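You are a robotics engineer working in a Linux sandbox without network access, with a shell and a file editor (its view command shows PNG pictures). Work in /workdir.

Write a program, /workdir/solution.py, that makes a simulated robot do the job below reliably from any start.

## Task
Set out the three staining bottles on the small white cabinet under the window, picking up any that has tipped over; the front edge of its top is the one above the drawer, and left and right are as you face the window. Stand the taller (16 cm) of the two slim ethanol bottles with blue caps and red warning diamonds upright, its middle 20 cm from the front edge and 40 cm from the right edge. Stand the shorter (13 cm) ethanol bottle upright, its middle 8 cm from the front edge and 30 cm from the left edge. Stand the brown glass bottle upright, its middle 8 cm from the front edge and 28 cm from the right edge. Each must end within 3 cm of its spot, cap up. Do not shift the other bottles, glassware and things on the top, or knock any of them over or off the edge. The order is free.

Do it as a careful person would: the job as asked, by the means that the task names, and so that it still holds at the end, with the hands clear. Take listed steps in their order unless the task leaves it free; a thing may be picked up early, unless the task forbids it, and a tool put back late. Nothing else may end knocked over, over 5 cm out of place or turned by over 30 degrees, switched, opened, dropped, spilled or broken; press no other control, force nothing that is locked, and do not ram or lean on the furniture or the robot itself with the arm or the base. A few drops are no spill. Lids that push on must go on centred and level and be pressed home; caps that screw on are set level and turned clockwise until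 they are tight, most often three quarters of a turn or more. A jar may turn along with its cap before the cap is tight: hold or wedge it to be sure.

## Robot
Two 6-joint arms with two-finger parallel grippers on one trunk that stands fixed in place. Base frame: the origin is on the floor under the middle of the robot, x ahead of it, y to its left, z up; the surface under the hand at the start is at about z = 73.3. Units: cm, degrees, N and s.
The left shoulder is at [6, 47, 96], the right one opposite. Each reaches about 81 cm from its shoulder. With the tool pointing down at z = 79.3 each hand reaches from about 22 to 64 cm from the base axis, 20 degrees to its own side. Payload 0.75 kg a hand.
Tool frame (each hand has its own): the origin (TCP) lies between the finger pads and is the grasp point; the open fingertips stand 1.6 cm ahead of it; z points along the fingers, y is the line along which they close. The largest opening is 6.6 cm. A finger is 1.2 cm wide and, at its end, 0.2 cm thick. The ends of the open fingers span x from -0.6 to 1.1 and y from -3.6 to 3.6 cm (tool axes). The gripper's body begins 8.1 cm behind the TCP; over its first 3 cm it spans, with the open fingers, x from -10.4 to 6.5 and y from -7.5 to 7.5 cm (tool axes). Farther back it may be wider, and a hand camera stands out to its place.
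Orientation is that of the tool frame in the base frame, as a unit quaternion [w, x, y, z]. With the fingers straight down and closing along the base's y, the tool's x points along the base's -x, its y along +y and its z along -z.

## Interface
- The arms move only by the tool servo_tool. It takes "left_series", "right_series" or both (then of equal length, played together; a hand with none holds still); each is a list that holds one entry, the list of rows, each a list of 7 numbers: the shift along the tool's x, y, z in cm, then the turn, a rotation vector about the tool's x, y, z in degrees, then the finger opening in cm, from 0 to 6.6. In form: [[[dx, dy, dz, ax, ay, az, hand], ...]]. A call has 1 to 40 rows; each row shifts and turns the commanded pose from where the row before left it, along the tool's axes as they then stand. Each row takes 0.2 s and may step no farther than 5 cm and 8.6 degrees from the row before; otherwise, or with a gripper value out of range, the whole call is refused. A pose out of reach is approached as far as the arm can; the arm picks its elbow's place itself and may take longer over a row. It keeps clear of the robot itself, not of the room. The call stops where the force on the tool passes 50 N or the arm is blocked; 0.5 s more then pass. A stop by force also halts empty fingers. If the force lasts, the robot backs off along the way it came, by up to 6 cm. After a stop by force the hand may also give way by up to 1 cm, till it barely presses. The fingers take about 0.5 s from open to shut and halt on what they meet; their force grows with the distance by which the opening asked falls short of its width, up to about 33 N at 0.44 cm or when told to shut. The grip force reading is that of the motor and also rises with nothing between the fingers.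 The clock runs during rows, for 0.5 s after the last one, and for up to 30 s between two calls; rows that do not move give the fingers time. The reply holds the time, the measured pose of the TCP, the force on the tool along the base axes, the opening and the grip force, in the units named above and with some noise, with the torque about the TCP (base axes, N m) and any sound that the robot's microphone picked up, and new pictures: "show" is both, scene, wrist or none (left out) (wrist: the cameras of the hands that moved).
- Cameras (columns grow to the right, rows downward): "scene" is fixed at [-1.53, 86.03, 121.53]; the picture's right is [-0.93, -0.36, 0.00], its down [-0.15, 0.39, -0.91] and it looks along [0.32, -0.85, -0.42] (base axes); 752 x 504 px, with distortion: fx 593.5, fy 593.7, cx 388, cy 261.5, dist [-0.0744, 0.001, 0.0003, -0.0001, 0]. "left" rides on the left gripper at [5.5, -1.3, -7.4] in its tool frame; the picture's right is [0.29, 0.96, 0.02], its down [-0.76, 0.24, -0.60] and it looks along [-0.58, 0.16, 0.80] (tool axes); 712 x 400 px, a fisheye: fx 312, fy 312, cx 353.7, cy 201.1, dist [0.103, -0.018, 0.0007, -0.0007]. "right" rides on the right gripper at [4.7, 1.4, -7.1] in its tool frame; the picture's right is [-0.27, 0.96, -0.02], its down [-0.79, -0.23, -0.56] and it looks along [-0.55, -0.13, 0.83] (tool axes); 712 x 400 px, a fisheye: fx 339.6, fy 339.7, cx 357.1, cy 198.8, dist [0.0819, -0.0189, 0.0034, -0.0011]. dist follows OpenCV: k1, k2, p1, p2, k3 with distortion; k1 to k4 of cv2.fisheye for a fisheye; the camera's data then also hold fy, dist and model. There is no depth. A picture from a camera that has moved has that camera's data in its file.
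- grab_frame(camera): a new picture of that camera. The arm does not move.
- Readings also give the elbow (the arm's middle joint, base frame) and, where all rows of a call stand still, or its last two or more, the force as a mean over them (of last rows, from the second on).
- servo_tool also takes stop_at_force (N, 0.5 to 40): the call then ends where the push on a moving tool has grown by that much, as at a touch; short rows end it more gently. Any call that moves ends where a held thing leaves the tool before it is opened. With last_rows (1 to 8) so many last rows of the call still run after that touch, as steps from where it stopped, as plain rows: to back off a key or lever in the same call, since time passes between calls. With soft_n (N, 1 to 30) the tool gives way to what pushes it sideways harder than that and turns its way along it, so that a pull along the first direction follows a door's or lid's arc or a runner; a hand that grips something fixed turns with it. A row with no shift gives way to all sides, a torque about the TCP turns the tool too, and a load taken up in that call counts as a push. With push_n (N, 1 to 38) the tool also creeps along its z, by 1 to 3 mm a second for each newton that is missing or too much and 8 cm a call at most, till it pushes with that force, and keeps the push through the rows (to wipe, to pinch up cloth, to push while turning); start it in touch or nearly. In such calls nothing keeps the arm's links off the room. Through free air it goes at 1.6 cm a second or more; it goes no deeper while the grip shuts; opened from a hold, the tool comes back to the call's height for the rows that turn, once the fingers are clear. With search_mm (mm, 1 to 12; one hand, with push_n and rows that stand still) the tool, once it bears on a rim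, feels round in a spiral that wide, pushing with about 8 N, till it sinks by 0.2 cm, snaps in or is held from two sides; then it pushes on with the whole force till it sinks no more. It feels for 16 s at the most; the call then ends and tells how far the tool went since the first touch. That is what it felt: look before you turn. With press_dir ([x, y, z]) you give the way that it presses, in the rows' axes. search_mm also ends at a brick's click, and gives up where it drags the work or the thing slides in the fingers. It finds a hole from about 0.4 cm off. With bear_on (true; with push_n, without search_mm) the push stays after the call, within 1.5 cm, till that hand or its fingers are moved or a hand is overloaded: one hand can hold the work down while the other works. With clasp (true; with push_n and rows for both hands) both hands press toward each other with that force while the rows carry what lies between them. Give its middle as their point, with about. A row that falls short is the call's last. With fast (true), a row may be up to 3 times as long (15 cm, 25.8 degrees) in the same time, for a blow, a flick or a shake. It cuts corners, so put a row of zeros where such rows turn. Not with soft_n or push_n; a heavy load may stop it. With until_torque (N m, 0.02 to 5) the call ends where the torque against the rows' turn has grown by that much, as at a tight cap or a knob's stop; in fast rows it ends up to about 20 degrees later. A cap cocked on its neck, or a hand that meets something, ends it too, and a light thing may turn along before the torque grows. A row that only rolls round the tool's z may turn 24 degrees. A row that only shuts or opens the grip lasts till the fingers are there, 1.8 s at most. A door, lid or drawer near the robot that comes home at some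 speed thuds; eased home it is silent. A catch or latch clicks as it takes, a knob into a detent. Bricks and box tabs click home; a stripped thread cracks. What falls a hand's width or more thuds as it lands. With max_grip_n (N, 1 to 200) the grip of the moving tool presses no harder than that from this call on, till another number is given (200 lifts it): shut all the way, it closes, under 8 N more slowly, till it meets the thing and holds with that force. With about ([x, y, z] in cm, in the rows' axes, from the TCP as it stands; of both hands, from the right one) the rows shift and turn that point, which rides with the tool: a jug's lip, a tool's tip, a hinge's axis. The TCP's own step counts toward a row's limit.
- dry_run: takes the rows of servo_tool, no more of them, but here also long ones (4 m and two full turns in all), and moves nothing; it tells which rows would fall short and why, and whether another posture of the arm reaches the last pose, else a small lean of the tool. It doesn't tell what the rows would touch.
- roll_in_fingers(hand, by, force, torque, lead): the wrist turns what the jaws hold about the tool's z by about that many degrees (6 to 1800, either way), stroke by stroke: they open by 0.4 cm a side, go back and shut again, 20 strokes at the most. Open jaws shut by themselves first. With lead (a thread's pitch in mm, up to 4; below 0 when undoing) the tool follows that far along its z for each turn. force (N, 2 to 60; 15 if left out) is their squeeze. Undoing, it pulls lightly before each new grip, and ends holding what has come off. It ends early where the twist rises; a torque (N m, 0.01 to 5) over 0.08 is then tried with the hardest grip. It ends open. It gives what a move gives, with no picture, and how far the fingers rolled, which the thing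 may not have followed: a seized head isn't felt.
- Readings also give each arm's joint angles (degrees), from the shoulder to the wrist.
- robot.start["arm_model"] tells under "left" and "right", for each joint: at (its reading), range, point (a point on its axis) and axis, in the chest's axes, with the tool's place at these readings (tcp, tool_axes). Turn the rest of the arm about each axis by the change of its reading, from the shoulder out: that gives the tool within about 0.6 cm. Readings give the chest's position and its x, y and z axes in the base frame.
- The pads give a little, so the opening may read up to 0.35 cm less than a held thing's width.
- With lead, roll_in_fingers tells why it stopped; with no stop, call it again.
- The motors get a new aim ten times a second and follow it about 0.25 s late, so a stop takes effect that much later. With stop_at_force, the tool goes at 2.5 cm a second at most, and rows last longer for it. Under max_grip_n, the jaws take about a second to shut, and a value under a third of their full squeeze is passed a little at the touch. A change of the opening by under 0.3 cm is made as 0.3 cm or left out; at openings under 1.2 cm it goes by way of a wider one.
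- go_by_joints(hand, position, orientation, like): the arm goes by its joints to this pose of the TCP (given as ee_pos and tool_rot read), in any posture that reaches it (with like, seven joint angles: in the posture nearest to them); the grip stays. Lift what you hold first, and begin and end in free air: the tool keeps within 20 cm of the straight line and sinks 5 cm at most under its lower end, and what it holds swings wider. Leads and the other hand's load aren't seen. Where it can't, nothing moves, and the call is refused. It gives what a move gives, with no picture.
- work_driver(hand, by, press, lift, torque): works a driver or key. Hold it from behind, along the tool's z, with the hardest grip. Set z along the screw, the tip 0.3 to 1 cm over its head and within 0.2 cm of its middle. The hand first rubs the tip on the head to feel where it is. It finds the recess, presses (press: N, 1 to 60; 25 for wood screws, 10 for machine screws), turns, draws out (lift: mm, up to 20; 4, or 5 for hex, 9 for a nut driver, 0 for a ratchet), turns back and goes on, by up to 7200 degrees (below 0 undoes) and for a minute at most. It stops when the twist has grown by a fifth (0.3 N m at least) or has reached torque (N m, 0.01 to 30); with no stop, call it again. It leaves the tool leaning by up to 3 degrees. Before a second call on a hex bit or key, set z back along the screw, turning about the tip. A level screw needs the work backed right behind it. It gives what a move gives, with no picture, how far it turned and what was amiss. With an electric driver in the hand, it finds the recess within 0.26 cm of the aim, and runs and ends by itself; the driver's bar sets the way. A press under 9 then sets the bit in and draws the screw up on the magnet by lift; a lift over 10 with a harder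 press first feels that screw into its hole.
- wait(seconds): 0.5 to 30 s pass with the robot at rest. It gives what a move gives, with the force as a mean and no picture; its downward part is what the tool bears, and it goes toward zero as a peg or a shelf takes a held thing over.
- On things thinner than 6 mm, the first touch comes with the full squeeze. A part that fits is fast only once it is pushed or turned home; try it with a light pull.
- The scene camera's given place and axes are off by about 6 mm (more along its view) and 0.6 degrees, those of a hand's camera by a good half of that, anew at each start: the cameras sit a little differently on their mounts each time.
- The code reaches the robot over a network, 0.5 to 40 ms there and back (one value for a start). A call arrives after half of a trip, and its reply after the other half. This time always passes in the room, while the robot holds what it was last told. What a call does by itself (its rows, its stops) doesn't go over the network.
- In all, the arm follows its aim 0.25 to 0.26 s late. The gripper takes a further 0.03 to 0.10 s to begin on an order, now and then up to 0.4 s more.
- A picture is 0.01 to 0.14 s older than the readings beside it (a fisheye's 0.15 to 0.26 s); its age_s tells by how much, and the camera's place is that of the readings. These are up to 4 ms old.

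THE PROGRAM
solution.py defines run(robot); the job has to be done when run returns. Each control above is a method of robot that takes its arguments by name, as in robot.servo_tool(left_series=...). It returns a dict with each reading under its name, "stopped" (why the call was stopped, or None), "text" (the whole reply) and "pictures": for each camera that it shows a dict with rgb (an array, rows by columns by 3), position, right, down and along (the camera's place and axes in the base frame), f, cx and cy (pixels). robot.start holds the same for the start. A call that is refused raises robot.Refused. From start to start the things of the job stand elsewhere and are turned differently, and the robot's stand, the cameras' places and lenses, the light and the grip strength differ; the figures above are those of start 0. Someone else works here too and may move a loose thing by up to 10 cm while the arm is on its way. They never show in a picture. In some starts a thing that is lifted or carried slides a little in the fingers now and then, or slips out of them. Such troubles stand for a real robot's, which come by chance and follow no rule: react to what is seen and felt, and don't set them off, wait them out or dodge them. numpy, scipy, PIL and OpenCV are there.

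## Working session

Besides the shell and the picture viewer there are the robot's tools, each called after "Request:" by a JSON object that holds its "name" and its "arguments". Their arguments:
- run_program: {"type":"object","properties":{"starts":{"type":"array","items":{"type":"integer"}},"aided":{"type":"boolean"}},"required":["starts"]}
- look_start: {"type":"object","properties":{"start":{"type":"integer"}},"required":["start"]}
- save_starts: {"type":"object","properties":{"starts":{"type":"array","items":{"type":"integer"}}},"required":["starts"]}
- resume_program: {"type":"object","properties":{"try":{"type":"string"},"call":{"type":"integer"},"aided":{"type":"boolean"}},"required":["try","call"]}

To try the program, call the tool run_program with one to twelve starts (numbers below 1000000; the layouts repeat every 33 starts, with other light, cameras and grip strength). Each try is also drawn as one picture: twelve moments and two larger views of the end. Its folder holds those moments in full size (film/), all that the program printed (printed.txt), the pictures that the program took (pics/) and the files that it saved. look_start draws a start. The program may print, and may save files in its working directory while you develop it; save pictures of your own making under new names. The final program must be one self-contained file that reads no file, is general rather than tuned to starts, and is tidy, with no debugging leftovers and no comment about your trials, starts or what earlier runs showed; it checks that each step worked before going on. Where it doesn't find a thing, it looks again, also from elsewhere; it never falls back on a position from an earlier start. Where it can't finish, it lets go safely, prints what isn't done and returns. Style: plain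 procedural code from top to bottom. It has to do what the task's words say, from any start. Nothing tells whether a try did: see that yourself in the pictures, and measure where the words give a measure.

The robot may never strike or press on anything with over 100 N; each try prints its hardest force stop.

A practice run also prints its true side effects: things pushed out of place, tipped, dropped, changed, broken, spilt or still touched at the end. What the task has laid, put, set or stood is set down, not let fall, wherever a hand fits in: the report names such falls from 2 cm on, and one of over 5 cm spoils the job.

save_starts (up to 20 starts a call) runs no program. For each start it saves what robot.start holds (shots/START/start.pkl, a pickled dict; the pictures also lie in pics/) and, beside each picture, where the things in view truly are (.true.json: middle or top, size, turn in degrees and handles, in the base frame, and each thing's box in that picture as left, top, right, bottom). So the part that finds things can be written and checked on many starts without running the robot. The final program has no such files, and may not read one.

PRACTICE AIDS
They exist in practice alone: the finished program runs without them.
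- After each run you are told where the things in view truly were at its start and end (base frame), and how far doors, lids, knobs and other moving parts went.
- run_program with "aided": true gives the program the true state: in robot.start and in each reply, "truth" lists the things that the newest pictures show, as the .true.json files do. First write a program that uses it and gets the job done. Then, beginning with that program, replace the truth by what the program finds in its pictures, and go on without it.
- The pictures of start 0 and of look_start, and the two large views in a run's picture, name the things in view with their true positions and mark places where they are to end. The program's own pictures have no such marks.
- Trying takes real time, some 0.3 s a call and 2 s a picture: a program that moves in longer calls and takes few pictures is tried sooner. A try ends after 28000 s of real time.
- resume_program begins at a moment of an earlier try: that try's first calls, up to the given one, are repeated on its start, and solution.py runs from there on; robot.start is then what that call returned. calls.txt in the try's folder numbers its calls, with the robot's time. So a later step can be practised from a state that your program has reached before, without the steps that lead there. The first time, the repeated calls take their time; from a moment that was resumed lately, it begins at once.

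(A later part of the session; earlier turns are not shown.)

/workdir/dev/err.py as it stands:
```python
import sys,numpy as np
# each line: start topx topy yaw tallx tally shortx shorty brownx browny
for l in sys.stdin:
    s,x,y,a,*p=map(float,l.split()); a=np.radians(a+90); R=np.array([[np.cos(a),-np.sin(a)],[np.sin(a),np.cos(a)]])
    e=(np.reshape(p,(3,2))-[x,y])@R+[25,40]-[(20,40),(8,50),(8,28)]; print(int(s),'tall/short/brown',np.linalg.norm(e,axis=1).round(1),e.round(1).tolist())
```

```bash
cd /workdir; sed -n 480,860p solution.py
```

```text
    """How far the points lie outside of a thing."""
    shares = (np.arange(12) + 0.5) / 12
    offsets = points - along_axis(thing, 0)
    axial = (offsets @ axis_of(thing))[..., None]
    radial = np.linalg.norm(offsets - axial * axis_of(thing), axis=-1, keepdims=True)
    outward = radial - radius_at(name, shares) * thing[WIDTH]
    lengthwise = abs(axial - shares * thing[HEIGHT]) - thing[HEIGHT] / 24
    return np.where(lengthwise > 0, np.sqrt(np.maximum(outward, 0) ** 2 + lengthwise ** 2), outward).min(-1)


def describe(world, view):
    """Adds maps of the marks' colours, and of sharp edges with their doubled direction."""
    rgb = view["picture"]["rgb"].astype(np.float32)
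    rgb /= world["white"].setdefault(view["camera"], top_colour(view, world["fit"], rgb))
    red, green, blue = cv2.split(cv2.GaussianBlur(rgb, (0, 0), 1.0))
    total = red + green + blue + 0.25
    shades = {"label": np.minimum(blue - red, 2 * (blue - green)) / total / 0.08,
              "red": (red - np.maximum(green, blue)) / total / 0.12,
              "yellow": (np.minimum(red, green) - blue) / total / 0.05,
              "teal": np.minimum(green - red, 4 * green - 3 * blue - red) / total / 0.06,
              "dark": (0.7 - green) / 0.16,
              "light": (green - abs(blue - red)) / 0.25}
    shades["blue"] = 1.7 * cv2.dilate(shades["label"], np.ones((5, 5)))
    view["colours"] = {name: packed(np.clip(shade - 1, 0, 1)) for name, shade in shades.items()}
    smooth = cv2.GaussianBlur(np.sqrt(rgb + 0.1), (0, 0), 0.8)
    smooth = 0.5 * smooth + 0.5 * smooth.mean(2, keepdims=True)
    dx, dy = (cv2.Scharr(smooth, -1, *order, scale=1 / 32) for order in ((1, 0), (0, 1)))
    doubled = np.dstack([np.mean(dx * dx - dy * dy, 2), np.mean(2 * dx * dy, 2)])
    strength = np.sqrt(np.linalg.norm(doubled, axis=2))
    ridge = np.maximum(strength - 0.8 * cv2.GaussianBlur(strength, (0, 0), 2.5), 0)
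    scale = cv2.dilate(ridge, np.ones((3, 3))) + 1.5 * np.median(strength) + 0.001
    edges = unit(doubled) * (ridge / scale * view["free"])[..., None]
    view["edges"] = {blur: packed(cv2.GaussianBlur(edges, (0, 0), blur) * np.hypot(1, blur))
                     for blur in (WIDE_BLUR, *BLURS)}


def facing_axes(things, eye):
    """Each thing's foot, its axes with x toward the eye and z along it, and the eye's place in them.

    The axes are scaled by the thing's diameter and height."""
    foot, axis = along_axis(things, 0), axis_of(things)
    side = unit(np.cross(axis, eye - foot))
    axes = np.stack([np.cross(side, axis), side, axis], 1)
    size = things[:, [WIDTH, WIDTH, HEIGHT]]
    return foot[:, None], axes * size[..., None], np.sum(axes * (eye - foot)[:, None], 2) / size


def around(height, radius, angle):
    return np.stack(np.broadcast_arrays(radius * np.cos(angle), radius * np.sin(angle), height), -1)


def outline(name, things, view):
    """Pixels along the things' sides and rims, the outlines' directions there, and which show."""
    foot, axes, eye = facing_axes(things, view["pose"][0])
    away, _, above = eye.T[..., None]
    profile = np.array(KINDS[name]["profile"])
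    rises = np.diff(np.vstack([(0, 0), profile, (1, 0)]), axis=0)
    heights = np.repeat(np.linspace(0, 1, view["detail"] * int(KINDS[name]["size"][0]) + 2)[1:-1], 2)
    radii = radius_at(name, heights)
    up, out = rises[np.searchsorted(profile[:, 0], heights)].T
    cosines = (radii + out / up * (above - heights)) / away
    angles = np.arccos(np.clip(cosines, -1, 1)) * (-1) ** np.arange(len(heights))
    parts = [(around(heights, radii, angles), around(1, out / up, angles), abs(cosines) < 1)]
    angles = np.linspace(0, 2 * np.pi, 7 + 7 * view["detail"], endpoint=False)
    angles = np.tile(angles.astype(np.float32), (len(things), 1))
    for height in KINDS[name].get("rings", []):
        radius = radius_at(name, height)
        parts.append((around(height, radius, angles), around(0, 1, angles + np.pi / 2),
                      away * np.cos(angles) > radius + 0.15 * abs(above - height)))
    for (height, radius), below, beyond in zip(profile, rises[:-1], rises[1:]):
        if below[0] * beyond[1] < below[1] * beyond[0]:
            low, high = (up * (away * np.cos(angles) - radius) > out * (above - height)
                         for up, out in (below, beyond))
            parts.append((around(height, radius, angles), around(0, 1, angles + np.pi / 2),
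                          low | high if height == 1 else low != high))
    points, tangents, shown = (np.concatenate(part, 1) for part in zip(*parts))
    if name in SPOTS:
        way = np.clip((points[..., 2] - profile[1, 0]) / np.maximum(points[..., 2] - above, 1e-6), 0, 1)
        past_shoulder = points + way[..., None] * (eye[:, None] - points)
        shown &= (way == 0) | (way == 1) | (np.linalg.norm(past_shoulder[..., :2], axis=2) > 0.49)
        shown &= (away > 0.75) | (above > 1)
    pixels, ahead = (project(view["picture"], view["pose"], foot + local @ axes)
                     for local in (points, points + 0.002 * tangents))
    return pixels, unit(ahead - pixels), shown


def edge_score(name, things, views, blur):
    """How well edges in the pictures follow each thing's outline, from about 0 to 1."""
    total, count = 0, 0
    for view in views:
        pixels, tangents, shown = outline(name, things, view)
        seen = sample(view["free"], pixels) * shown
        edges, x, y = sample(view["edges"][blur], pixels), tangents[..., 0], tangents[..., 1]
        match = edges[..., 0] * (y * y - x * x) - edges[..., 1] * 2 * x * y
        total += np.sum(seen * np.clip(match, -0.3, 1.2), 1)
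        count += 0.85 * np.maximum(seen.sum(1), view["fewest points"]) + 0.085 * seen.shape[1]
    return total / count


def colour_score(name, things, views):
    """How well each thing's marks have their colours; a label may face away, so it only adds."""
    totals = {mark[0]: np.zeros((2, len(things))) for mark in KINDS[name]["marks"]}
    if not totals:
        return np.zeros(len(things))
    for view in views:
        foot, axes, _ = facing_axes(things, view["pose"][0])
        for colour, height, radius in KINDS[name]["marks"]:
            points = foot + around(height, radius, np.array([-0.8, 0, 0.8])) @ axes
            pixels = project(view["picture"], view["pose"], points)
            seen = sample(view["free"], pixels)
            totals[colour] += np.mean([seen * sample(view["colours"][colour], pixels), 0.9 * seen + 0.1], 2)
    shares = {colour: np.tanh(4 * found / seen) for colour, (found, seen) in totals.items()}
    return (0.3 + 0.1 * shares.pop("label", 0)) * np.prod(list(shares.values()), 0)


def change(end=(0, 0, 0), axis=(0, 0, 0), height=0, width=0):
    return np.array([*end, *axis, height, width], float)


def freedoms(name, thing):
    """The ways in which a guess at a resting thing may be wrong: its place, heading and size."""
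    height, width = thing[[HEIGHT, WIDTH]] * (0.04 if KINDS[name]["marks"] else 0.015)
    longer = change(end=UP * height * (not is_lying(thing)), height=height)
    wider = change(end=UP * width / 2 * is_lying(thing), width=width)
    sizes = [longer + wider, wider / 4] if name in (TALL, SHORT) else [longer, wider]
    shifts = [change(end=shift) for shift in np.diag([0.8, 0.8, 0.06])]
    return np.array(shifts + [change(axis=0.09 * np.cross(UP, axis_of(thing)))] + sizes)


def refine(name, thing, changes, views, blurs=BLURS, rounds=4):
    """The thing, changed to fit the pictures best, and its score."""
    random = np.random.default_rng(0)
    mean, spread = np.zeros(len(changes)), np.eye(len(changes))
    for blur in np.repeat(blurs, rounds):
        tries = random.multivariate_normal(mean, spread, 60 * rounds)
        things = thing + tries @ changes
        off_size = np.maximum(abs(things[:, HEIGHT] / KINDS[name]["size"][0] - 1) - 0.09, 0)
        scores = edge_score(name, things, views, blur) - 0.002 * np.sum(tries ** 2, 1) - 4 * off_size
        if blur == blurs[0]:
            scores += colour_score(name, things, views)
        best = tries[np.argsort(-scores)[:len(tries) // 8]]
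        mean, spread = best.mean(0), 0.75 * np.cov(best.T) + 0.25 * spread
    things = thing + mean[None] @ changes
    return things[0], (edge_score(name, things, views, blurs[-1]) + colour_score(name, things, views))[0]


def guesses(world, name, views):
    """The likeliest places of a thing, standing and lying, beside the things already found."""
    (height, width), marks = KINDS[name]["size"], KINDS[name]["marks"]
    grid = np.meshgrid(*(np.arange(0.5, size, 0.9) for size in TOP_SIZE))
    places = on_top(world["fit"], *grid).reshape(-1, 3)
    for other, thing in world["things"].items():
        if other == "lid":
            places[distance_to(other, thing, places) < 1, 2] = thing[END][2]
        else:
            places = places[distance_to(other, thing, places) > (0.5 if name in SPOTS else width / 2 - 1)]
    places = np.pad(places, ((0, 0), (0, 5)))
    standing = np.vstack([places + scale * change(UP * height, UP, height, width)
                          for scale in ((0.94, 1, 1.06) if marks else (1,))])
    groups = [standing[np.argsort(-colour_score(name, standing, views))[:400 if marks else None]]]
    if name in SPOTS:
        places[:, 2] = top_height(world) + width / 2
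        votes = np.zeros(len(places))
        for view in views:
            pixels = project(view["picture"], view["pose"], places[None, :, END])
            votes += sample(view["colours"][marks[0][0]], pixels)[0] * sample(view["free"], pixels)[0]
        places = places[np.argsort(-votes)[:150]]
        for to_end in (0, 0.45 * height):
            groups.append(np.vstack([places + change(to_end * heading, heading, height, width)
                                     for heading in turn("z", np.arange(0, 360, 9))[..., 0]]))
    found = []
    for things in groups:
        scores = np.hstack([edge_score(name, part, views, BLURS[0]) + colour_score(name, part, views)
                            for part in np.array_split(things, 1 + len(things) // 400)])
        middles = along_axis(things, 0.5)
        for _ in range(3 if marks else 4):
            best = scores.argmax()
            if scores[best] > (0.2 if marks else 0):
                found.append(things[best])
                scores[np.linalg.norm(middles - middles[best], axis=1) < 2.5] = -1
    return found


def overlap(things):
    """Whether any two of these things, the lid aside, take up the same place."""
    solid = [(name, thing) for name, thing in things.items() if name != "lid"]
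    return any(distance_to(*first, along_axis(second[1], np.linspace(0.1, 0.7, 5))).min() < 0.5
               for first, second in itertools.permutations(solid, 2))


def find_things(world, views):
    """Finds the things on the top; each takes its pixels out of the search for the rest."""
    world["things"] = {}
    views = [dict(view, free=view["free"].copy()) for view in views]
    for names in LOOK_ALIKES:
        choices = [(0, {})]
        for name in names:
            fits = [refine(name, guess, freedoms(name, guess), views, rounds=2)
                    for guess in guesses(world, name, views)]
            choices += [(total + score, {**chosen, name: thing}) for total, chosen in choices
                        for thing, score in fits if score > (0.35 if KINDS[name]["marks"] else 0.07)]
        choices.sort(key=lambda choice: -choice[0])
        chosen = next(chosen for _, chosen in choices
                      if not chosen or not overlap({**world["things"], **chosen}))
        for name, thing in chosen.items():
            if name in SPOTS:
                thing = refine(name, thing, freedoms(name, thing), views)[0]
            world["things"][name] = thing
            for view in views:
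                pixels, _, shown = outline(name, thing[None], view)
                hull = cv2.convexHull(pixels[shown].astype(np.int32))
                cv2.fillConvexPoly(view["free"], hull, 0)
                cv2.polylines(view["free"], [hull], True, 0, 5)


# ---------------------------------------------------------------------------------- planning

def tool_axes(yaw, pitch):
    """The tool's axes with the fingers pitched from straight down toward the heading yaw."""
    return turn("z", yaw) @ turn("y", 180 - np.asarray(pitch))


def lookout_joints(hand, lookout):
    x, y, z, yaw, pitch = lookout
    return inverse(hand, np.array([x, y * SIDE[hand], z]), tool_axes(-yaw * SIDE[hand], pitch))


def spot_of(world, name):
    return on_top(world["fit"], *np.add(SPOTS[name], RIM))


def clearance_field(world, name, hand):
    """On a grid of 1 cm, the distance to the other things, the other arm, the stand and the room."""
    grid = np.moveaxis(np.indices(FIELD_SHAPE), 0, -1) + FIELD_CORNER
    from_front, from_right = np.moveaxis(edge_distances(world["fit"], grid), -1, 0)
    stand = np.hypot(np.maximum(grid[..., 0] - STAND_FRONT, 0), np.maximum(grid[..., 2] - STAND_HEIGHT, 0))
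    field = np.min([stand, TOP_SIZE[0] + 2 - from_front, from_right + 26, TOP_SIZE[1] + 24 - from_right], 0)
    for other, thing in world["things"].items():
        if other != name:
            near = np.linalg.norm(grid[:, :, 0, :2] - along_axis(thing, 0.5)[:2], axis=-1) < 18
            gaps = distance_to(other, thing, grid[near]) - KINDS[other]["margin"]
            field[near] = np.minimum(field[near], gaps)
    for centre, radius in zip(*arm_balls(OTHER[hand], true_joints(world, OTHER[hand]), OPEN)):
        near = np.linalg.norm(grid[:, :, 0, :2] - centre[:2], axis=-1) < 15
        field[near] = np.minimum(field[near], np.linalg.norm(grid[near] - centre, axis=-1) - radius - 2)
    return field


def clearance_at(field, points):
    return map_coordinates(field, np.moveaxis(points - FIELD_CORNER, -1, 0), order=1, mode="nearest")


def grip_width(name, thing):
    return thing[WIDTH] * (2 * radius_at(name, 1) if name == BROWN else 1)


def grip_height(name, thing, pitch, lower):
    """How far from its foot a bottle is held: the wide one by its neck, the others by the body."""
    sine, cosine = np.sin(np.radians(pitch)), np.cos(np.radians(pitch))
    fingers_below = np.maximum(1.6 * cosine + 0.8 * sine, 1.2 * sine)
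    if name == BROWN:
        return KINDS[name]["profile"][2][0] * thing[HEIGHT] + fingers_below + 0.25
    return KINDS[name]["profile"][1][0] * thing[HEIGHT] - 1.0 - lower


def lay_out(world, move, choice):
    """The paths that arrays of choices stand for: the joints and the bottle's pose along each leg."""
    name, hand, thing = move["name"], move["hand"], move["thing"]
    zero, lying, laid_down = np.zeros_like(choice["pitch"]), is_lying(thing), move["aim"] == "open space"
    pitch = choice["pitch"] if lying else 0.8 * choice["pitch"]
    held_at = grip_height(name, thing, pitch, choice["lower"] * (3.4 if laid_down else 1))
    grip = tool_axes(lying * choice["roll"], pitch) @ turn("z", 180 * (lying * choice["flip"] > 0.5))
    heading = np.degrees(np.arctan2(*axis_of(thing)[1::-1])) + zero if lying else choice["heading"]
    start = along_axis(thing, held_at / thing[HEIGHT])[:, :2]
    resting = 0 if lying else along_axis(thing, 0)[2] - top_height(world)
    offset = np.stack([choice["goal x"], choice["goal y"]], -1) * AIMS[move["aim"]]["leeway"]
    goal = offset + (start if laid_down else spot_of(world, name)[:2])

    # Each key holds the held point's x and y, the bottle's height over the top, its heading and tilt.
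    first = np.column_stack([start, resting + zero, heading, 90 * lying + zero])
    last = np.column_stack([goal, zero, heading + choice["swing"], 90 * laid_down + zero])
    raised = np.eye(5)[2]
    carried = [first, first + raised * (CARRY_HEIGHT + choice["hop"][:, None])]
    for via, share in (("first", 1 / 3), ("second", 2 / 3)):
        key = first + share * (last - first)
        key[:, [0, 1, 3]] += np.stack([choice[via + " x"], choice[via + " y"], choice[via + " swing"]], -1)
        key[:, 2] = CARRY_HEIGHT + choice[via + " hop"]
        key[:, 4] = 90 if laid_down else lying * choice[via + " tilt"]
        carried.append(key)
    carried += [last + raised * CARRY_HEIGHT, last]
    fingers = (turn("z", first[:, 3]) @ turn("y", first[:, 4]) @ grip)[..., 2]
    near, ready = first.copy(), first.copy()
    near[:, :3] += STAND_OFF * unit(UP * choice["slope"][:, None] - fingers)
    ready[:, :2] = near[:, :2] + unit(SHOULDER[hand][:2] - start) * choice["pull"][:, None]
    ready[:, 2] = near[:, 2] + 9
    keys = np.stack([ready, near, *carried, last + raised * 12], 1)

    x, y, lift, heading, tilt = np.moveaxis(np.linspace(keys[:, :-1], keys[:, 1:], LEG_STEPS, axis=2), -1, 0)
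    frames = turn("z", heading) @ turn("y", tilt)
    to_grip = held_at[:, None, None, None] * frames[..., 2]
    z = top_height(world) + lift + to_grip[..., 2] + thing[WIDTH] / 2 * np.sin(np.radians(tilt))
    held, axes = np.stack([x, y, z], -1), frames @ grip[:, None, None]
    joints = inverse(hand, held - axes @ PAD_CENTRE, axes)
    to_ready = np.linspace(lookout_joints(hand, PARK), joints[:, :1, 0], LEG_STEPS, axis=2)
    return {"legs": np.concatenate([to_ready, joints], 1), "held at": held_at,
            "feet": (held - to_grip)[:, 2:7], "frames": frames[:, 2:7],
            "offset": np.linalg.norm(offset, axis=1)}


def joint_margin(joints):
    return np.minimum(joints - JOINT_RANGE[0], JOINT_RANGE[1] - joints)


def crowding(room):
    """A cost that fades with growing room and rises steadily where there is none."""
    return np.exp(-np.maximum(room, 0)) - 2 * np.minimum(room, 0)


def room_for(world, move, centres, radii):
    """The least gap between an arm's balls and the other things or the top, which fingers may come near."""
    over_top = centres[..., 2] - radii - top_height(world)
    over_top[..., IN_FINGERS] = 1.5 + 4 * over_top[..., IN_FINGERS]
    return np.minimum(clearance_at(move["field"], centres) - radii, over_top + 0.5).min(-1)


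def rate(world, move, choice, paths):
    """Each path's cost, and its least clearance; that is far below 0 where the arm can't follow."""
    name, thing, joints = move["name"], move["thing"], paths["legs"]
    centres, radii = arm_balls(move["hand"], joints, OPEN)
    gaps = room_for(world, move, centres, radii).min(2)
    beside = distance_to(name, thing, centres[:, :TO_GRIP, ::2]) - radii
    gaps[:, :TO_GRIP] = np.minimum(gaps[:, :TO_GRIP], beside.min((2, 3)))
    in_palm = distance_to(name, thing, centres[:, LIFT, 0, BEHIND_FINGERS]) - radii[BEHIND_FINGERS]
    gaps[:, LIFT] = np.minimum(gaps[:, LIFT], in_palm.min(1) + 1)
    gaps[:, TO_READY] -= 1.5

    shares = np.linspace(0, 1, 5)[:, None]
    skin = around(shares * thing[HEIGHT], radius_at(name, shares) * thing[WIDTH], np.arange(8) * np.pi / 4)
    points = paths["feet"][..., None, :] + skin.reshape(-1, 3) @ np.swapaxes(paths["frames"], -1, -2)
    bottle_gaps = clearance_at(move["field"], points).min(3)
    over = edge_distances(world["fit"], points[:, 1:].mean(3))
    bottle_gaps[:, 1:] = np.minimum(bottle_gaps[:, 1:], np.minimum(over, TOP_SIZE - over).min(3) - 1)
    tight_at_first = np.maximum(1.2 - bottle_gaps[:, 0, 0], 0)
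    clearance = np.minimum(gaps.min(1), bottle_gaps.min((1, 2)) + tight_at_first)

    steps = abs(np.diff(joints, axis=2))
    margins = np.minimum(joint_margin(joints).min(2), 50 - steps.max(2))
    strain = crowding(margins / [5, 3, 10, 8, 10, 8])
    cost = (crowding(gaps / 0.8).sum(1) + crowding(bottle_gaps).mean(2).sum(1)
            + 0.5 * (strain.max(1) + strain.mean(1)).sum(1) + 0.0003 * steps.sum((1, 2, 3))
            + 0.006 * np.linalg.norm(np.diff(paths["feet"], axis=2), axis=-1).sum((1, 2))
            + 0.15 * (choice["hop"] + choice["first hop"] + choice["second hop"])
            + 0.005 * abs(choice["roll"])
            + AIMS[move["aim"]]["cost"] + AIMS[move["aim"]]["cost per cm"] * paths["offset"])
    if name == BROWN:
        cost += 0.4 * (np.maximum(90 - choice["pitch"], 0) / 40) ** 2
    else:
        cost -= 0.08 * choice["lower"]
    if move["aim"] == "open space":
        cap = paths["feet"][:, -1, -1] + thing[HEIGHT] * paths["frames"][:, -1, -1, :, 2]
        cost += crowding((clearance_at(move["field"], cap + 8 * UP) - 5) / 1.5)
    clearance[margins.min((1, 2)) < 0] = -10
    return cost + 3 * (clearance < 0), clearance


def plan_move(world, name, hand, aim):
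    """The best way found to move a bottle with this hand, by breeding the cheapest of many choices."""
    move = {"name": name, "hand": hand, "aim": aim, "thing": world["things"][name],
            "field": clearance_field(world, name, hand)}
    random = world["random"]
    low, high = np.transpose(list(CHOICES.values()))
    detours = np.array([key.endswith((" x", " y", "hop", "roll")) for key in CHOICES])
    tries = random.uniform(low, high, (800, len(low)))
    tries[:, detours] *= random.uniform(0, 1, (len(tries), 1))
    for generation in range(24):
        choice = dict(zip(CHOICES, tries.T))
        paths = lay_out(world, move, choice)
        cost, clearance = rate(world, move, choice, paths)
        if generation == 6 and cost.min() > 14:
            break
        order = np.argsort(cost)
```

```bash
cd /workdir; sed -n 860,1200p solution.py
```

```text
        order = np.argsort(cost)
        postures = (2 * (choice["flip"] > 0.5) + (paths["legs"][:, LOWER, -1, 3] > 0))[order]
        best_of_each_posture = np.hstack([order[postures == k][:8] for k in range(4)])
        parents = tries[order[:24] if generation > 13 else best_of_each_posture]
        mothers, fathers = parents[random.integers(len(parents), size=(2, 200))]
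        children = np.where(random.random(mothers.shape) < 0.15, fathers, mothers)
        nudges = random.normal(0, 0.2 * 0.93 ** generation, mothers.shape) * (high - low)
        children += nudges * (random.random(mothers.shape) < 0.25)
        tries = np.vstack([parents, np.clip(children, low, high)])
    best = cost.argmin()
    return {**move, **{key: values[best] for key, values in paths.items()},
            "cost": cost[best], "clearance": clearance[best]}


def choose_move(world, names):
    """The first good move for one of these bottles, else the best one that keeps clear, else None."""
    moves = []
    for aim in AIMS:
        for name in names:
            thing = world["things"][name]
            away = np.linalg.norm((thing[END] - spot_of(world, name))[:2])
            if aim == "open space" and (name == BROWN or not is_lying(thing)):
                continue
            for hand in sorted(HANDS, key=lambda hand: -SIDE[hand] * thing[END][1]):
                move = plan_move(world, name, hand, aim)
                helps = aim == "spot" or is_lying(thing) or move["offset"] < away - 6
                if helps and move["clearance"] > 0.2:
                    if move["cost"] < 3 + AIMS[aim]["cost"]:
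                        return move
                    moves.append(move)
    return min(moves, key=lambda move: move["cost"], default=None)


# ------------------------------------------------------------------------------------ motion

def reset_commands(world):
    """At the start and after any stop, both arms' commanded poses are their measured ones."""
    world["command"] = {hand: read_joints(world, hand) for hand in HANDS}


def send(world, hand, commands):
    """Commands an arm through these joint angles, a row each; True if nothing stopped it."""
    tcp, axes, _ = forward(hand, np.vstack([world["command"][hand], commands]))
    into_tool = np.swapaxes(axes[:-1], 1, 2)
    rows = np.column_stack([(into_tool @ np.diff(tcp, axis=0)[..., None])[..., 0],
                            rotation_vector(into_tool @ axes[1:]),
                            np.full(len(commands), world["opening"][hand])])
    for first in range(0, len(rows), 40):
        world["reply"] = world["robot"].servo_tool(**{hand + "_series": [rows[first:first + 40].tolist()]})
        if world["reply"]["stopped"]:
            reset_commands(world)
            return False
    world["command"][hand] = commands[-1]
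    return True


def set_opening(world, hand, opening):
    world["opening"][hand] = float(np.clip(opening, 0, OPEN))
    return send(world, hand, [world["command"][hand]] * 2)


def friction_band(hand, joints, load):
    """How far the command must lie below and above each joint to move it, with a load in N."""
    tcp, axes, _ = forward(hand, joints)
    reach = np.linalg.norm((tcp - 10 * axes[..., 2] - SHOULDER[hand])[:, :2], axis=1)
    low, high = np.tile(FRICTION[:, None], (1, len(joints), 1))
    low[:, 1] = -0.06 * np.maximum(reach - 25, 0) - 0.004 * load * reach
    high[:, 1] -= 0.002 * load * reach
    return low, high


def follow(world, hand, path, pace, load=0.0):
    """Moves an arm through true joint angles at about pace cm a row, ahead of its friction."""
    path = np.vstack([read_joints(world, hand), path - joint_errors(world["fit"], hand, path)])
    path = np.vstack([*np.linspace(path[:-1], path[1:], 30, False, axis=1), path[-1:]])
    low, high = friction_band(hand, path, load)
    lead = np.maximum(world["command"][hand] - path[0], -MOST_LEAD)
    low, high = low + np.minimum(lead - low[0], 0), high + np.maximum(lead - high[0], 0)
    commands = path + lead
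    for i in range(1, len(path)):
        lead = np.clip(lead + 8 * (path[i] - path[i - 1]), low[i], high[i])
        commands[i] = path[i] + lead
    tcp, axes, _ = forward(hand, commands)
    steps = [np.linalg.norm(np.diff(tcp, axis=0), axis=1), abs(np.diff(commands, axis=0)).max(1) / 3,
             np.linalg.norm(rotation_vector(np.swapaxes(axes[:-1], 1, 2) @ axes[1:]), axis=1) / 2]
    progress = np.r_[0, np.cumsum(np.max(steps, 0))]
    shares = np.linspace(0, 1, int(progress[-1] / pace) + 3)[1:]
    eased = progress[-1] * (shares + np.sin(shares * np.pi / 2) ** 2) / 2
    return send(world, hand, np.stack([np.interp(eased, progress, joint) for joint in commands.T], 1))


def settle(world, hand, joints, load=0.0, within=0.2):
    """Corrects the arm until its TCP has come to where these joint angles put it, or comes no nearer."""
    misses = [np.inf, np.inf]
    for _ in range(4):
        misses.append(np.linalg.norm(tool_pose(world, hand)[0] - forward(hand, joints)[0]))
        straining = read_joints(world, hand)[1] - world["command"][hand][1] > MOST_LEAD
        if straining or misses[-1] < within or abs(misses[-1] - misses[-3]) < 0.1:
            break
        if not follow(world, hand, joints, SLOW, load):
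            return False
    return True


def shifted(hand, joints, shift):
    tcp, axes, _ = forward(hand, joints)
    return inverse(hand, tcp + shift, axes)


def withdraw(world, hand):
    """Opens the fingers gently, rises straight up until clear of everything, and parks the hand."""
    if world["opening"][hand] < OPEN:
        set_opening(world, hand, world["reply"][hand + "_width"] + 0.7)
        set_opening(world, hand, OPEN)
    tcp, axes = tool_pose(world, hand)
    rise = np.arange(1, max(top_height(world) + CLEAR_HEIGHT - tcp[2], 9))
    path = inverse(hand, tcp + rise[:, None] * UP, axes, slack=2)
    path = np.clip(np.unwrap(path, period=360, axis=0), -174, 174)
    follow(world, hand, path[:6], SLOW)
    follow(world, hand, np.vstack([path[6:], lookout_joints(hand, PARK)]), FAST)


# ----------------------------------------------------------------------------------- the job

def look_from(world, lookouts):
    """Pictures from each hand at these lookouts, and from the scene camera with both hands parked."""
    views = []
    for hand in HANDS:
        for lookout in lookouts:
            follow(world, hand, lookout_joints(hand, lookout), FAST)
            views.append(take_view(world, hand))
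    return views + [take_view(world, "scene")]


def survey(world):
    """Finds the cabinet and the things on it, looking from more places if something is missing."""
    views = []
    for lookouts in (LOOKOUTS, MORE_LOOKOUTS):
        new = look_from(world, lookouts)
        views += new
        if world["calibrated"]:
            register(world, new, (10, 6, 4))
        else:
            find_cabinet(world, views)
        if world["calibrated"]:
            for view in views:
                describe(world, view)
            find_things(world, views)
            if len(world["things"]) == len(KINDS):
                break
    world["last views"] = {view["camera"]: view for view in views}


def things_stayed(world, hand):
    """Whether the two cameras that stood still since the survey show all things where they were."""
    before, now = [], []
    for camera in ("scene", OTHER[hand]):
        old, new = world["last views"][camera], take_view(world, camera)
        describe(world, new)
        before.append(dict(old, free=old["free"] * cv2.erode(new["free"], np.ones((15, 15)))))
        now.append(dict(before[-1], edges=new["edges"]))
    for name, thing in world["things"].items():
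        score_before, score_now = (edge_score(name, thing[None], views, BLURS[1]) for views in (before, now))
        if score_now < 0.4 * score_before - 0.03:
            return False
    return True


def look_closely(world, hand, name, thing, shift, lean):
    """The bottle's pose as its hand's camera shows it, given how far it may be off; None if not seen."""
    view = dict(take_view(world, hand, [hand]), detail=3)
    describe(world, view)
    pixels, _, shown = outline(name, thing[None], view)
    view["fewest points"] = 0.85 * np.sum(sample(view["free"], pixels) * shown)
    tcp, axes = tool_pose(world, hand)
    axis = axis_of(thing)
    beyond = (thing[END] - tcp) @ axis
    leans = np.array([np.cross(axes[:, 1], axis), axes[:, 1]]) * np.radians(lean)[:, None]
    changes = np.array([change(end=step) for step in (axes * shift).T]
                       + [change(beyond * step, step) for step in leans])
    fits = []
    for scale in np.linspace(0.1, 1.5, 10):
        tries = thing + world["random"].normal(0, scale, (500, len(changes))) @ changes
        scores = edge_score(name, tries, [view], WIDE_BLUR) + colour_score(name, tries, [view])
        fits.append(refine(name, tries[scores.argmax()], 0.35 * changes, [view], rounds=3)[0])
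    amounts = np.linalg.norm((fits - thing) @ np.linalg.pinv(changes), axis=1)
    scores = edge_score(name, np.array(fits), [view], BLURS[1]) - 0.02 * amounts
    return fits[scores.argmax()] if scores.max() > 0.25 else None


def take_hold(world, move):
    """Comes up to a bottle step by step, centring the fingers on it by eye, and grips it.

    Returns how far the bottle stood from the plan, or None if it has moved away or isn't held."""
    name, hand, thing, legs = move["name"], move["hand"], move["thing"], move["legs"]
    share = move["held at"] / thing[HEIGHT]
    if not (follow(world, hand, legs[TO_READY], FAST) and things_stayed(world, hand)
            and follow(world, hand, legs[TO_NEAR, 1:], 2 * SLOW)):
        return None
    shift = np.zeros(3)
    for joints in legs[TO_GRIP, [2, 4, 6, 8, 8]]:
        seen = look_closely(world, hand, name, thing + change(end=shift), 0.45, (1.5, 2.0))
        if seen is None:
            return None
        off_plan = along_axis(seen, share) - along_axis(thing, share)
        shift += 0.7 * (off_plan - shift)
        if np.linalg.norm(off_plan) > 1.8 or not follow(world, hand, shifted(hand, joints, shift), SLOW):
            return None
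    if not settle(world, hand, shifted(hand, legs[TO_GRIP, -1], shift)):
        return None
    set_opening(world, hand, grip_width(name, thing) + 0.5)
    set_opening(world, hand, 0)
    return shift if grips_as_planned(world, move) else None


def grips_as_planned(world, move):
    return -0.9 < world["reply"][move["hand"] + "_width"] - grip_width(move["name"], move["thing"]) < 0.3


def is_holding(world, hand):
    return world["opening"][hand] == 0 and world["reply"][hand + "_width"] > 1.5


def note_slide(world, move):
    """How far the bottle has newly slid down to its neck, as the fingers' opening tells."""
    before = move["held at"]
    if not grips_as_planned(world, move):
        move["held at"] = NECK_SHARE * move["thing"][HEIGHT]
    return move["held at"] - before


def carry(world, move, shift):
    """Lifts the bottle a little and brings it over its goal; if the arm is stopped, back over its start."""
    hand, legs, load = move["hand"], move["legs"], WEIGHT[move["name"]]
    path = np.vstack([legs[LIFT, -1], *legs[CARRY, 1:]])
    path = shifted(hand, path, np.linspace(shift, 0, len(path)))
    if follow(world, hand, shifted(hand, legs[LIFT, 1:], shift), SLOW / 2, load):
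        settle(world, hand, path[0], load, within=0.45)
    reached, went_on = 0, True
    while is_holding(world, hand):
        slide = note_slide(world, move)
        if slide > 0:
            path = shifted(hand, path, slide * UP)
            went_on = settle(world, hand, path[reached], load, within=0.45)
        elif not went_on:
            follow(world, hand, path[reached::-1], SLOW, load)
            return False
        elif reached == len(path) - 1:
            return True
        else:
            ahead = path[reached + 1:reached + LEG_STEPS]
            sag = forward(hand, path[reached])[0][2] - tool_pose(world, hand)[0][2]
            if sag > 1.1:
                # Far out the shoulder may be too weak to lift: the bottle glides inward till it comes free.
                ahead = shifted(hand, ahead[:3], (0.5 - sag) * UP)
            went_on = follow(world, hand, ahead, 1.3 * SLOW, load)
            nearest = np.linalg.norm(path - true_joints(world, hand), axis=1).argmin()
            reached = reached + len(ahead) if went_on else nearest
    return False


def straighten(world, move):
    """Sees how the bottle sits in the fingers now, and brings it upright over its goal as room allows."""
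    name, hand, thing = move["name"], move["hand"], move["thing"]
    tcp, axes = tool_pose(world, hand)
    axis = axes @ forward(hand, move["legs"][LOWER, 0])[1].T @ UP
    end = tcp + axes @ PAD_CENTRE + axis * (thing[HEIGHT] - move["held at"])
    expected = change(end, axis, thing[HEIGHT], thing[WIDTH])
    held = look_closely(world, hand, name, expected, (1, 0.15, 1), (8.0, 1.5))
    if held is None:
        held = look_closely(world, hand, name, expected, (2, 0.2, 2), (18.0, 3.0))
    if held is None:
        return
    for part in (1, 0.7, 0.4, 0):
        upright = rotation(part * np.degrees(np.cross(axis_of(held), UP)))
        goal = move["feet"][-1, -1] + CARRY_HEIGHT * UP + upright @ (tcp - along_axis(held, 0))
        joints = inverse(hand, goal, upright @ axes)
        if (joint_margin(joints).min() > -2 and abs(joints - true_joints(world, hand)).max() < 60
                and room_for(world, move, *arm_balls(hand, joints, OPEN)) > 0):
            if follow(world, hand, joints, SLOW, WEIGHT[name]):
                settle(world, hand, joints, WEIGHT[name], within=1.2)
            return


def set_down(world, hand, load):
    """Lowers the hand in small steps until what it holds bears on something, and eases the push."""
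    (x, y, _), axes = tool_pose(world, hand)
    heights, commands = [world["reply"][hand + "_ee_pos"][2]], []
    while is_holding(world, hand) and len(heights) < 18:
        lower = np.array([x, y, tool_pose(world, hand)[0][2] - 0.4])
        follow(world, hand, inverse(hand, lower, axes), SLOW / 2, load)
        heights.append(world["reply"][hand + "_ee_pos"][2])
        commands.append(world["command"][hand])
        if len(commands) > 2 and heights[-3] - heights[-1] < 0.15:
            send(world, hand, [commands[-3]])
            break


def move_bottle(world, move):
    shift = take_hold(world, move)
    if shift is not None:
        if carry(world, move, shift) and move["aim"] != "open space":
            straighten(world, move)
        set_down(world, move["hand"], WEIGHT[move["name"]])
    withdraw(world, move["hand"])


def is_in_place(world, name):
    thing = world["things"].get(name)
    return (thing is not None and not is_lying(thing)
            and np.linalg.norm(along_axis(thing, 0) - spot_of(world, name)) < NEAR_ENOUGH)


def run(robot):
    world = {"robot": robot, "reply": robot.start, "opening": dict.fromkeys(HANDS, OPEN),
             "fit": np.zeros(len(SPREAD)), "calibrated": False, "white": {}, "things": {},
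             "random": np.random.default_rng(0)}
    reset_commands(world)
    follow(world, "left", lookout_joints("left", PARK), FAST)
    survey(world)
    attempts, idle_rounds = dict.fromkeys(SPOTS, 0), 0
    for _ in range(MOST_ROUNDS):
        to_do = [name for name in SPOTS if not is_in_place(world, name)]
        if not to_do or idle_rounds == 2:
            break
        to_do.sort(key=lambda name: attempts[name] // ATTEMPTS_IN_A_ROW)
        move = choose_move(world, [name for name in to_do if name in world["things"]])
        idle_rounds = 0 if move else idle_rounds + 1
        if move:
            attempts[move["name"]] += 1
            move_bottle(world, move)
        survey(world)
    for name in SPOTS:
        if name not in world["things"]:
            print(f"Not done: the {name} was not found.")
        elif not is_in_place(world, name):
            print(f"Not done: the {name} does not stand on its spot.")
```

Request:
{"name": "run_program", "arguments": {"starts": [300]}}

```text
start 300: the program ran to its end; ended at 356 s after 228 calls; force stops 0; side effects: none; picture: runs/026_start300/film.png
truly, at the start (base frame, cm): ethanol bottle middle [51.1, -36.6, 75.4], turned 81.0 degrees; window cabinet top top [57.7, -7.6, 73.1], turned -95.0 degrees; ethanol bottle middle [43.6, 14.1, 80.0], turned -90.0 degrees; reagent bottle middle [60.8, -24.6, 80.3], turned 124.0 degrees; powder jar cap middle [36.0, -29.2, 74.0], turned -107.0 degrees; conical flask middle [47.3, 23.4, 80.4], turned -95.0 degrees; conical flask middle [59.5, 8.2, 82.3], turned -131.0 degrees
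truly, at the end (base frame, cm): ethanol bottle middle [52.0, -6.8, 81.6], turned 46.0 degrees; window cabinet top top [57.7, -7.6, 73.1], turned -95.0 degrees; ethanol bottle middle [41.2, 3.8, 80.0], turned -117.0 degrees; reagent bottle middle [39.7, -17.5, 80.3], turned 115.0 degrees; powder jar cap middle [36.0, -29.2, 74.0], turned -107.0 degrees; conical flask middle [47.3, 23.4, 80.4], turned -95.0 degrees
truly, parts that move: window cabinet drawer slides from 0 (shut) to 380 (open) mm: 0 at the start, 0 to 0 on the way, 0 at the end
```

View /workdir/runs/026_start300/film.png

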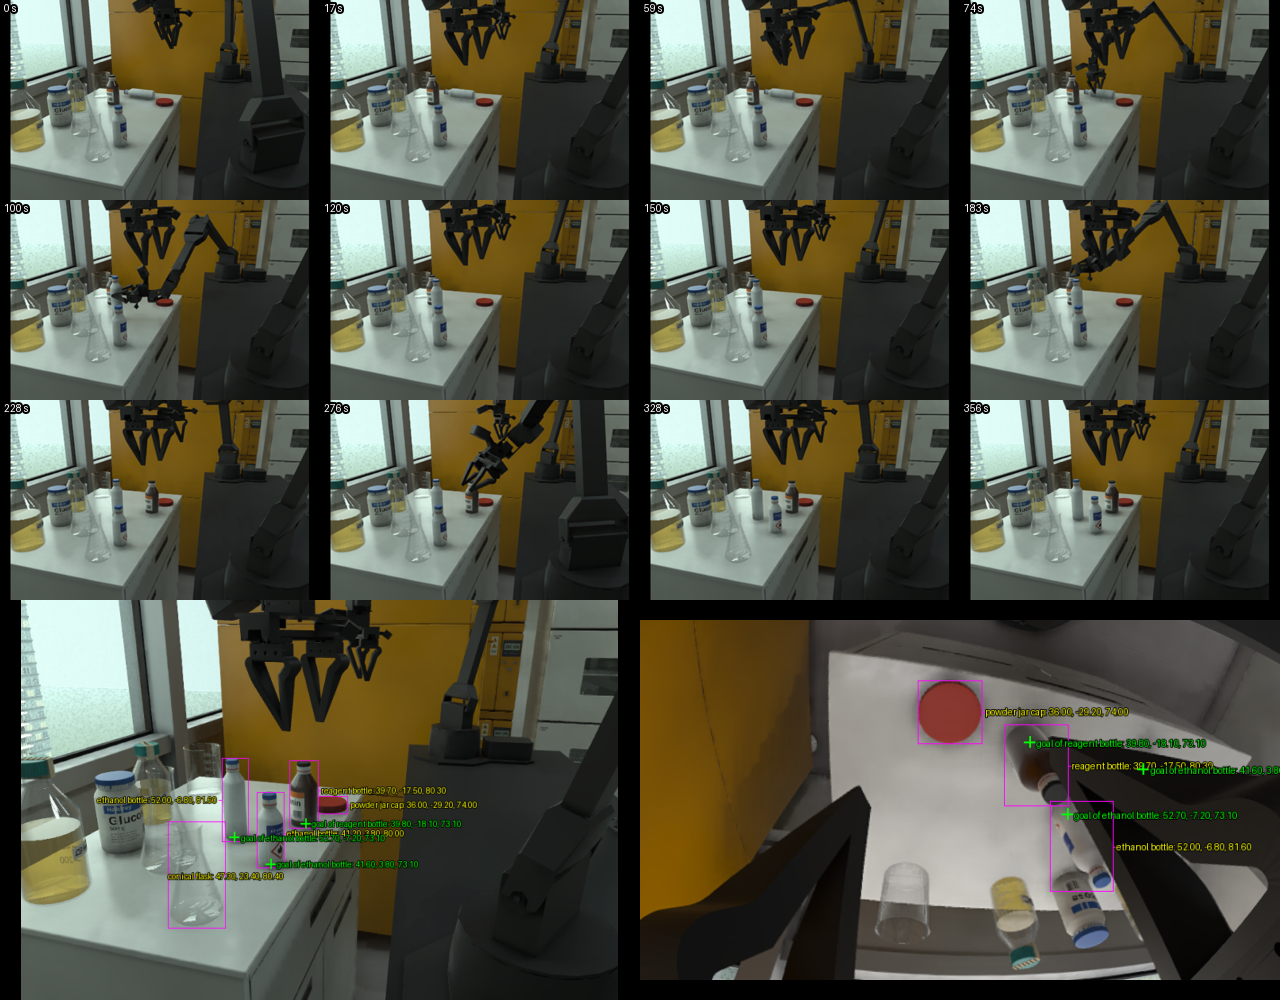

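```bash
cd /workdir; echo "300 57.7 -7.6 -95 52.0 -6.8 41.2 3.8 39.7 -17.5" | python dev/err.py; cat runs/026_start300/printed.txt; tail -3 runs/026_start300/calls.txt; grep -ci "thud\|clink\|sound" runs/026_start300/calls.txt
```

```text
300 tall/short/brown [0.8 0.4 0.6] [[-0.7, 0.3], [-0.4, -0.1], [-0.1, 0.6]]
226 355.0 s grab_frame
227 356.0 s wait
228 356.0 s grab_frame
0
```

Request:
{"name": "run_program", "arguments": {"starts": [301,304,307,312,315,319]}}

```text
start 301: the program ran to its end; ended at 357 s after 228 calls; force stops 0; side effects: none; picture: runs/027_start301/film.png
truly, at the start (base frame, cm): ethanol bottle middle [40.2, -22.3, 83.4], turned -87.0 degrees; window cabinet top top [57.7, 0.2, 73.8], turned -94.0 degrees; ethanol bottle middle [44.2, 19.7, 80.1], turned 126.0 degrees; reagent bottle middle [60.1, -20.9, 81.1], turned -169.0 degrees; powder jar cap middle [37.2, -23.2, 74.7], turned -56.0 degrees; conical flask middle [46.6, 30.9, 81.0], turned -94.0 degrees; conical flask middle [62.1, 19.0, 82.9], turned -103.0 degrees; powder jar middle [72.4, 10.3, 81.3], turned -109.0 degrees
truly, at the end (base frame, cm): ethanol bottle middle [52.6, 0.5, 81.6], turned -91.0 degrees; window cabinet top top [57.7, 0.2, 73.8], turned -94.0 degrees; ethanol bottle middle [41.0, 10.7, 80.1], turned 105.0 degrees; reagent bottle middle [40.1, -10.4, 81.1], turned -172.0 degrees; conical flask middle [46.6, 30.9, 81.0], turned -94.0 degrees; powder jar cap middle [37.2, -23.2, 74.7], turned -56.0 degrees; conical flask middle [62.1, 19.0, 82.9], turned -103.0 degrees
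truly, parts that move: window cabinet drawer slides from 0 (shut) to 380 (open) mm: 0 at the start, 0 to 0 on the way, 0 at the end

start 304: the program ran to its end; ended at 456 s after 286 calls; force stops 0; side effects: none; picture: runs/027_start304/film.png
truly, at the start (base frame, cm): ethanol bottle middle [39.3, -19.7, 83.9], turned -76.0 degrees; window cabinet top top [55.0, 3.3, 73.5], turned -91.0 degrees; ethanol bottle middle [40.9, 19.1, 80.5], turned -34.0 degrees; reagent bottle middle [58.7, -13.9, 80.8], turned 95.0 degrees; powder jar cap middle [35.8, -19.4, 74.4], turned -115.0 degrees; conical flask middle [56.4, 19.2, 82.6], turned -73.0 degrees; conical flask middle [42.3, 33.4, 80.7], turned -91.0 degrees; glass beaker middle [62.2, -26.7, 79.8], turned -127.0 degrees; powder jar middle [69.1, 14.1, 81.5], turned -106.0 degrees; media bottle middle [72.0, 0.1, 82.4], turned -80.0 degrees
truly, at the end (base frame, cm): ethanol bottle middle [50.1, 3.4, 82.1], turned -104.0 degrees; ethanol bottle middle [38.1, 13.4, 80.5], turned -45.0 degrees; reagent bottle middle [38.3, -8.3, 80.8], turned 99.0 degrees; conical flask middle [42.3, 33.4, 80.7], turned -91.0 degrees; powder jar cap middle [35.8, -19.4, 74.4], turned -115.0 degrees; conical flask middle [56.4, 19.2, 82.6], turned -73.0 degrees; glass beaker middle [62.2, -26.7, 79.8], turned -127.0 degrees
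truly, parts that move: window cabinet drawer slides from 0 (shut) to 380 (open) mm: 0 at the start, 0 to 0 on the way, 0 at the end

start 307: the program ran to its end; ended at 362 s after 231 calls; force stops 0; side effects: none; picture: runs/027_start307/film.png
truly, at the start (base frame, cm): ethanol bottle middle [40.9, -19.4, 81.8], turned -88.0 degrees; window cabinet top top [56.0, 5.4, 72.5], turned -89.0 degrees; ethanol bottle middle [41.9, 24.1, 78.6], turned 160.0 degrees; reagent bottle middle [63.0, -10.0, 79.6], turned -148.0 degrees; powder jar cap middle [37.1, -18.5, 73.4], turned -67.0 degrees; conical flask middle [54.9, 22.7, 81.6], turned -100.0 degrees; conical flask middle [45.8, 36.2, 79.8], turned -129.0 degrees; powder jar middle [67.8, 17.4, 79.7], turned -107.0 degrees
truly, at the end (base frame, cm): ethanol bottle middle [50.8, 5.2, 80.0], turned -126.0 degrees; window cabinet top top [56.0, 5.4, 72.5], turned -89.0 degrees; ethanol bottle middle [38.2, 14.3, 78.6], turned 145.0 degrees; reagent bottle middle [38.9, -6.9, 79.6], turned -166.0 degrees; conical flask middle [45.8, 36.2, 79.8], turned -129.0 degrees; powder jar cap middle [37.1, -18.5, 73.4], turned -67.0 degrees; conical flask middle [54.9, 22.7, 81.6], turned -100.0 degrees
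truly, parts that move: window cabinet drawer slides from 0 (shut) to 380 (open) mm: 50.9 at the start, 50.9 to 50.9 on the way, 50.9 at the end

start 312: the program ran to its end; ended at 364 s after 233 calls; force stops 0; side effects: none; picture: runs/027_start312/film.png
truly, at the start (base frame, cm): ethanol bottle middle [47.3, -23.7, 75.5], turned 86.0 degrees; window cabinet top top [52.4, 4.6, 73.4], turned -88.0 degrees; ethanol bottle middle [38.6, 21.4, 79.6], turned -55.0 degrees; reagent bottle middle [60.2, -9.4, 81.5], turned 175.0 degrees; conical flask middle [51.1, 20.3, 82.6], turned -135.0 degrees; powder jar cap middle [33.1, -20.1, 74.3], turned -88.0 degrees; conical flask middle [38.3, 34.2, 80.7], turned -88.0 degrees; powder jar middle [66.0, 16.1, 80.9], turned -103.0 degrees; glass beaker middle [62.1, -27.2, 79.8], turned -133.0 degrees; media bottle middle [64.3, 35.1, 84.8], turned -68.0 degrees; media bottle middle [67.8, 3.4, 82.4], turned -42.0 degrees
truly, at the end (base frame, cm): ethanol bottle middle [46.9, 4.3, 81.0], turned 51.0 degrees; window cabinet top top [52.4, 4.6, 73.4], turned -88.0 degrees; ethanol bottle middle [35.1, 14.0, 79.6], turned -57.0 degrees; reagent bottle middle [35.7, -7.9, 81.5], turned 158.0 degrees; conical flask middle [38.3, 34.2, 80.7], turned -88.0 degrees; powder jar cap middle [33.1, -20.1, 74.3], turned -88.0 degrees; conical flask middle [51.1, 20.3, 82.6], turned -135.0 degrees; media bottle middle [64.3, 35.1, 84.8], turned -68.0 degrees; glass beaker middle [62.1, -27.2, 79.8], turned -133.0 degrees
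truly, parts that move: window cabinet drawer slides from 0 (shut) to 380 (open) mm: 0 at the start, 0 to 0 on the way, 0 at the end

start 315: the program ran to its end; ended at 351 s after 224 calls; force stops 0; side effects: none; picture: runs/027_start315/film.png
truly, at the start (base frame, cm): ethanol bottle middle [47.0, -23.0, 75.8], turned -96.0 degrees; window cabinet top top [52.7, 2.1, 73.8], turned -91.0 degrees; ethanol bottle middle [38.4, 21.2, 79.9], turned 172.0 degrees; reagent bottle middle [54.9, -17.2, 80.7], turned 109.0 degrees; powder jar cap middle [32.7, -21.1, 74.7], turned -121.0 degrees; conical flask middle [40.1, 32.3, 81.0], turned -91.0 degrees; conical flask middle [54.8, 23.6, 82.9], turned -95.0 degrees; powder jar middle [66.9, 12.9, 81.3], turned -106.0 degrees; media bottle middle [69.6, -2.2, 82.8], turned -66.0 degrees; glass beaker middle [63.8, -32.2, 80.1], turned -72.0 degrees; media bottle middle [66.1, 31.9, 85.1], turned -71.0 degrees
truly, at the end (base frame, cm): ethanol bottle middle [48.1, 2.4, 81.3], turned -48.0 degrees; window cabinet top top [52.7, 2.1, 73.8], turned -91.0 degrees; ethanol bottle middle [35.6, 12.0, 79.9], turned 156.0 degrees; reagent bottle middle [35.6, -9.7, 80.7], turned 106.0 degrees; conical flask middle [40.1, 32.3, 81.0], turned -91.0 degrees; powder jar cap middle [32.7, -21.1, 74.7], turned -121.0 degrees; conical flask middle [54.8, 23.6, 82.9], turned -95.0 degrees; media bottle middle [66.1, 31.9, 85.1], turned -71.0 degrees; glass beaker middle [63.8, -32.2, 80.1], turned -72.0 degrees
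truly, parts that move: window cabinet drawer slides from 0 (shut) to 380 (open) mm: 0 at the start, 0 to 0 on the way, 0 at the end

start 319: the program ran to its end; ended at 365 s after 231 calls; force stops 0; side effects: none; picture: runs/027_start319/film.png
truly, at the start (base frame, cm): ethanol bottle middle [45.4, -19.6, 83.8], turned -89.0 degrees; window cabinet top top [59.8, 4.8, 73.7], turned -89.0 degrees; ethanol bottle middle [46.1, 19.6, 80.5], turned 143.0 degrees; reagent bottle middle [65.3, -13.4, 81.5], turned 37.0 degrees; powder jar cap middle [41.7, -20.2, 74.6], turned -39.0 degrees; conical flask middle [55.1, 24.3, 82.9], turned -45.0 degrees; conical flask middle [46.0, 34.4, 81.0], turned -89.0 degrees
truly, at the end (base frame, cm): ethanol bottle middle [54.0, 5.0, 82.0], turned -50.0 degrees; window cabinet top top [59.8, 4.8, 73.7], turned -89.0 degrees; ethanol bottle middle [42.2, 14.0, 80.5], turned 134.0 degrees; reagent bottle middle [43.2, -7.3, 81.5], turned 26.0 degrees; conical flask middle [46.0, 34.4, 81.0], turned -89.0 degrees; powder jar cap middle [41.7, -20.2, 74.6], turned -39.0 degrees; conical flask middle [55.1, 24.3, 82.9], turned -45.0 degrees
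truly, parts that move: window cabinet drawer slides from 0 (shut) to 380 (open) mm: 0 at the start, 0 to 0 on the way, 0 at the end
```

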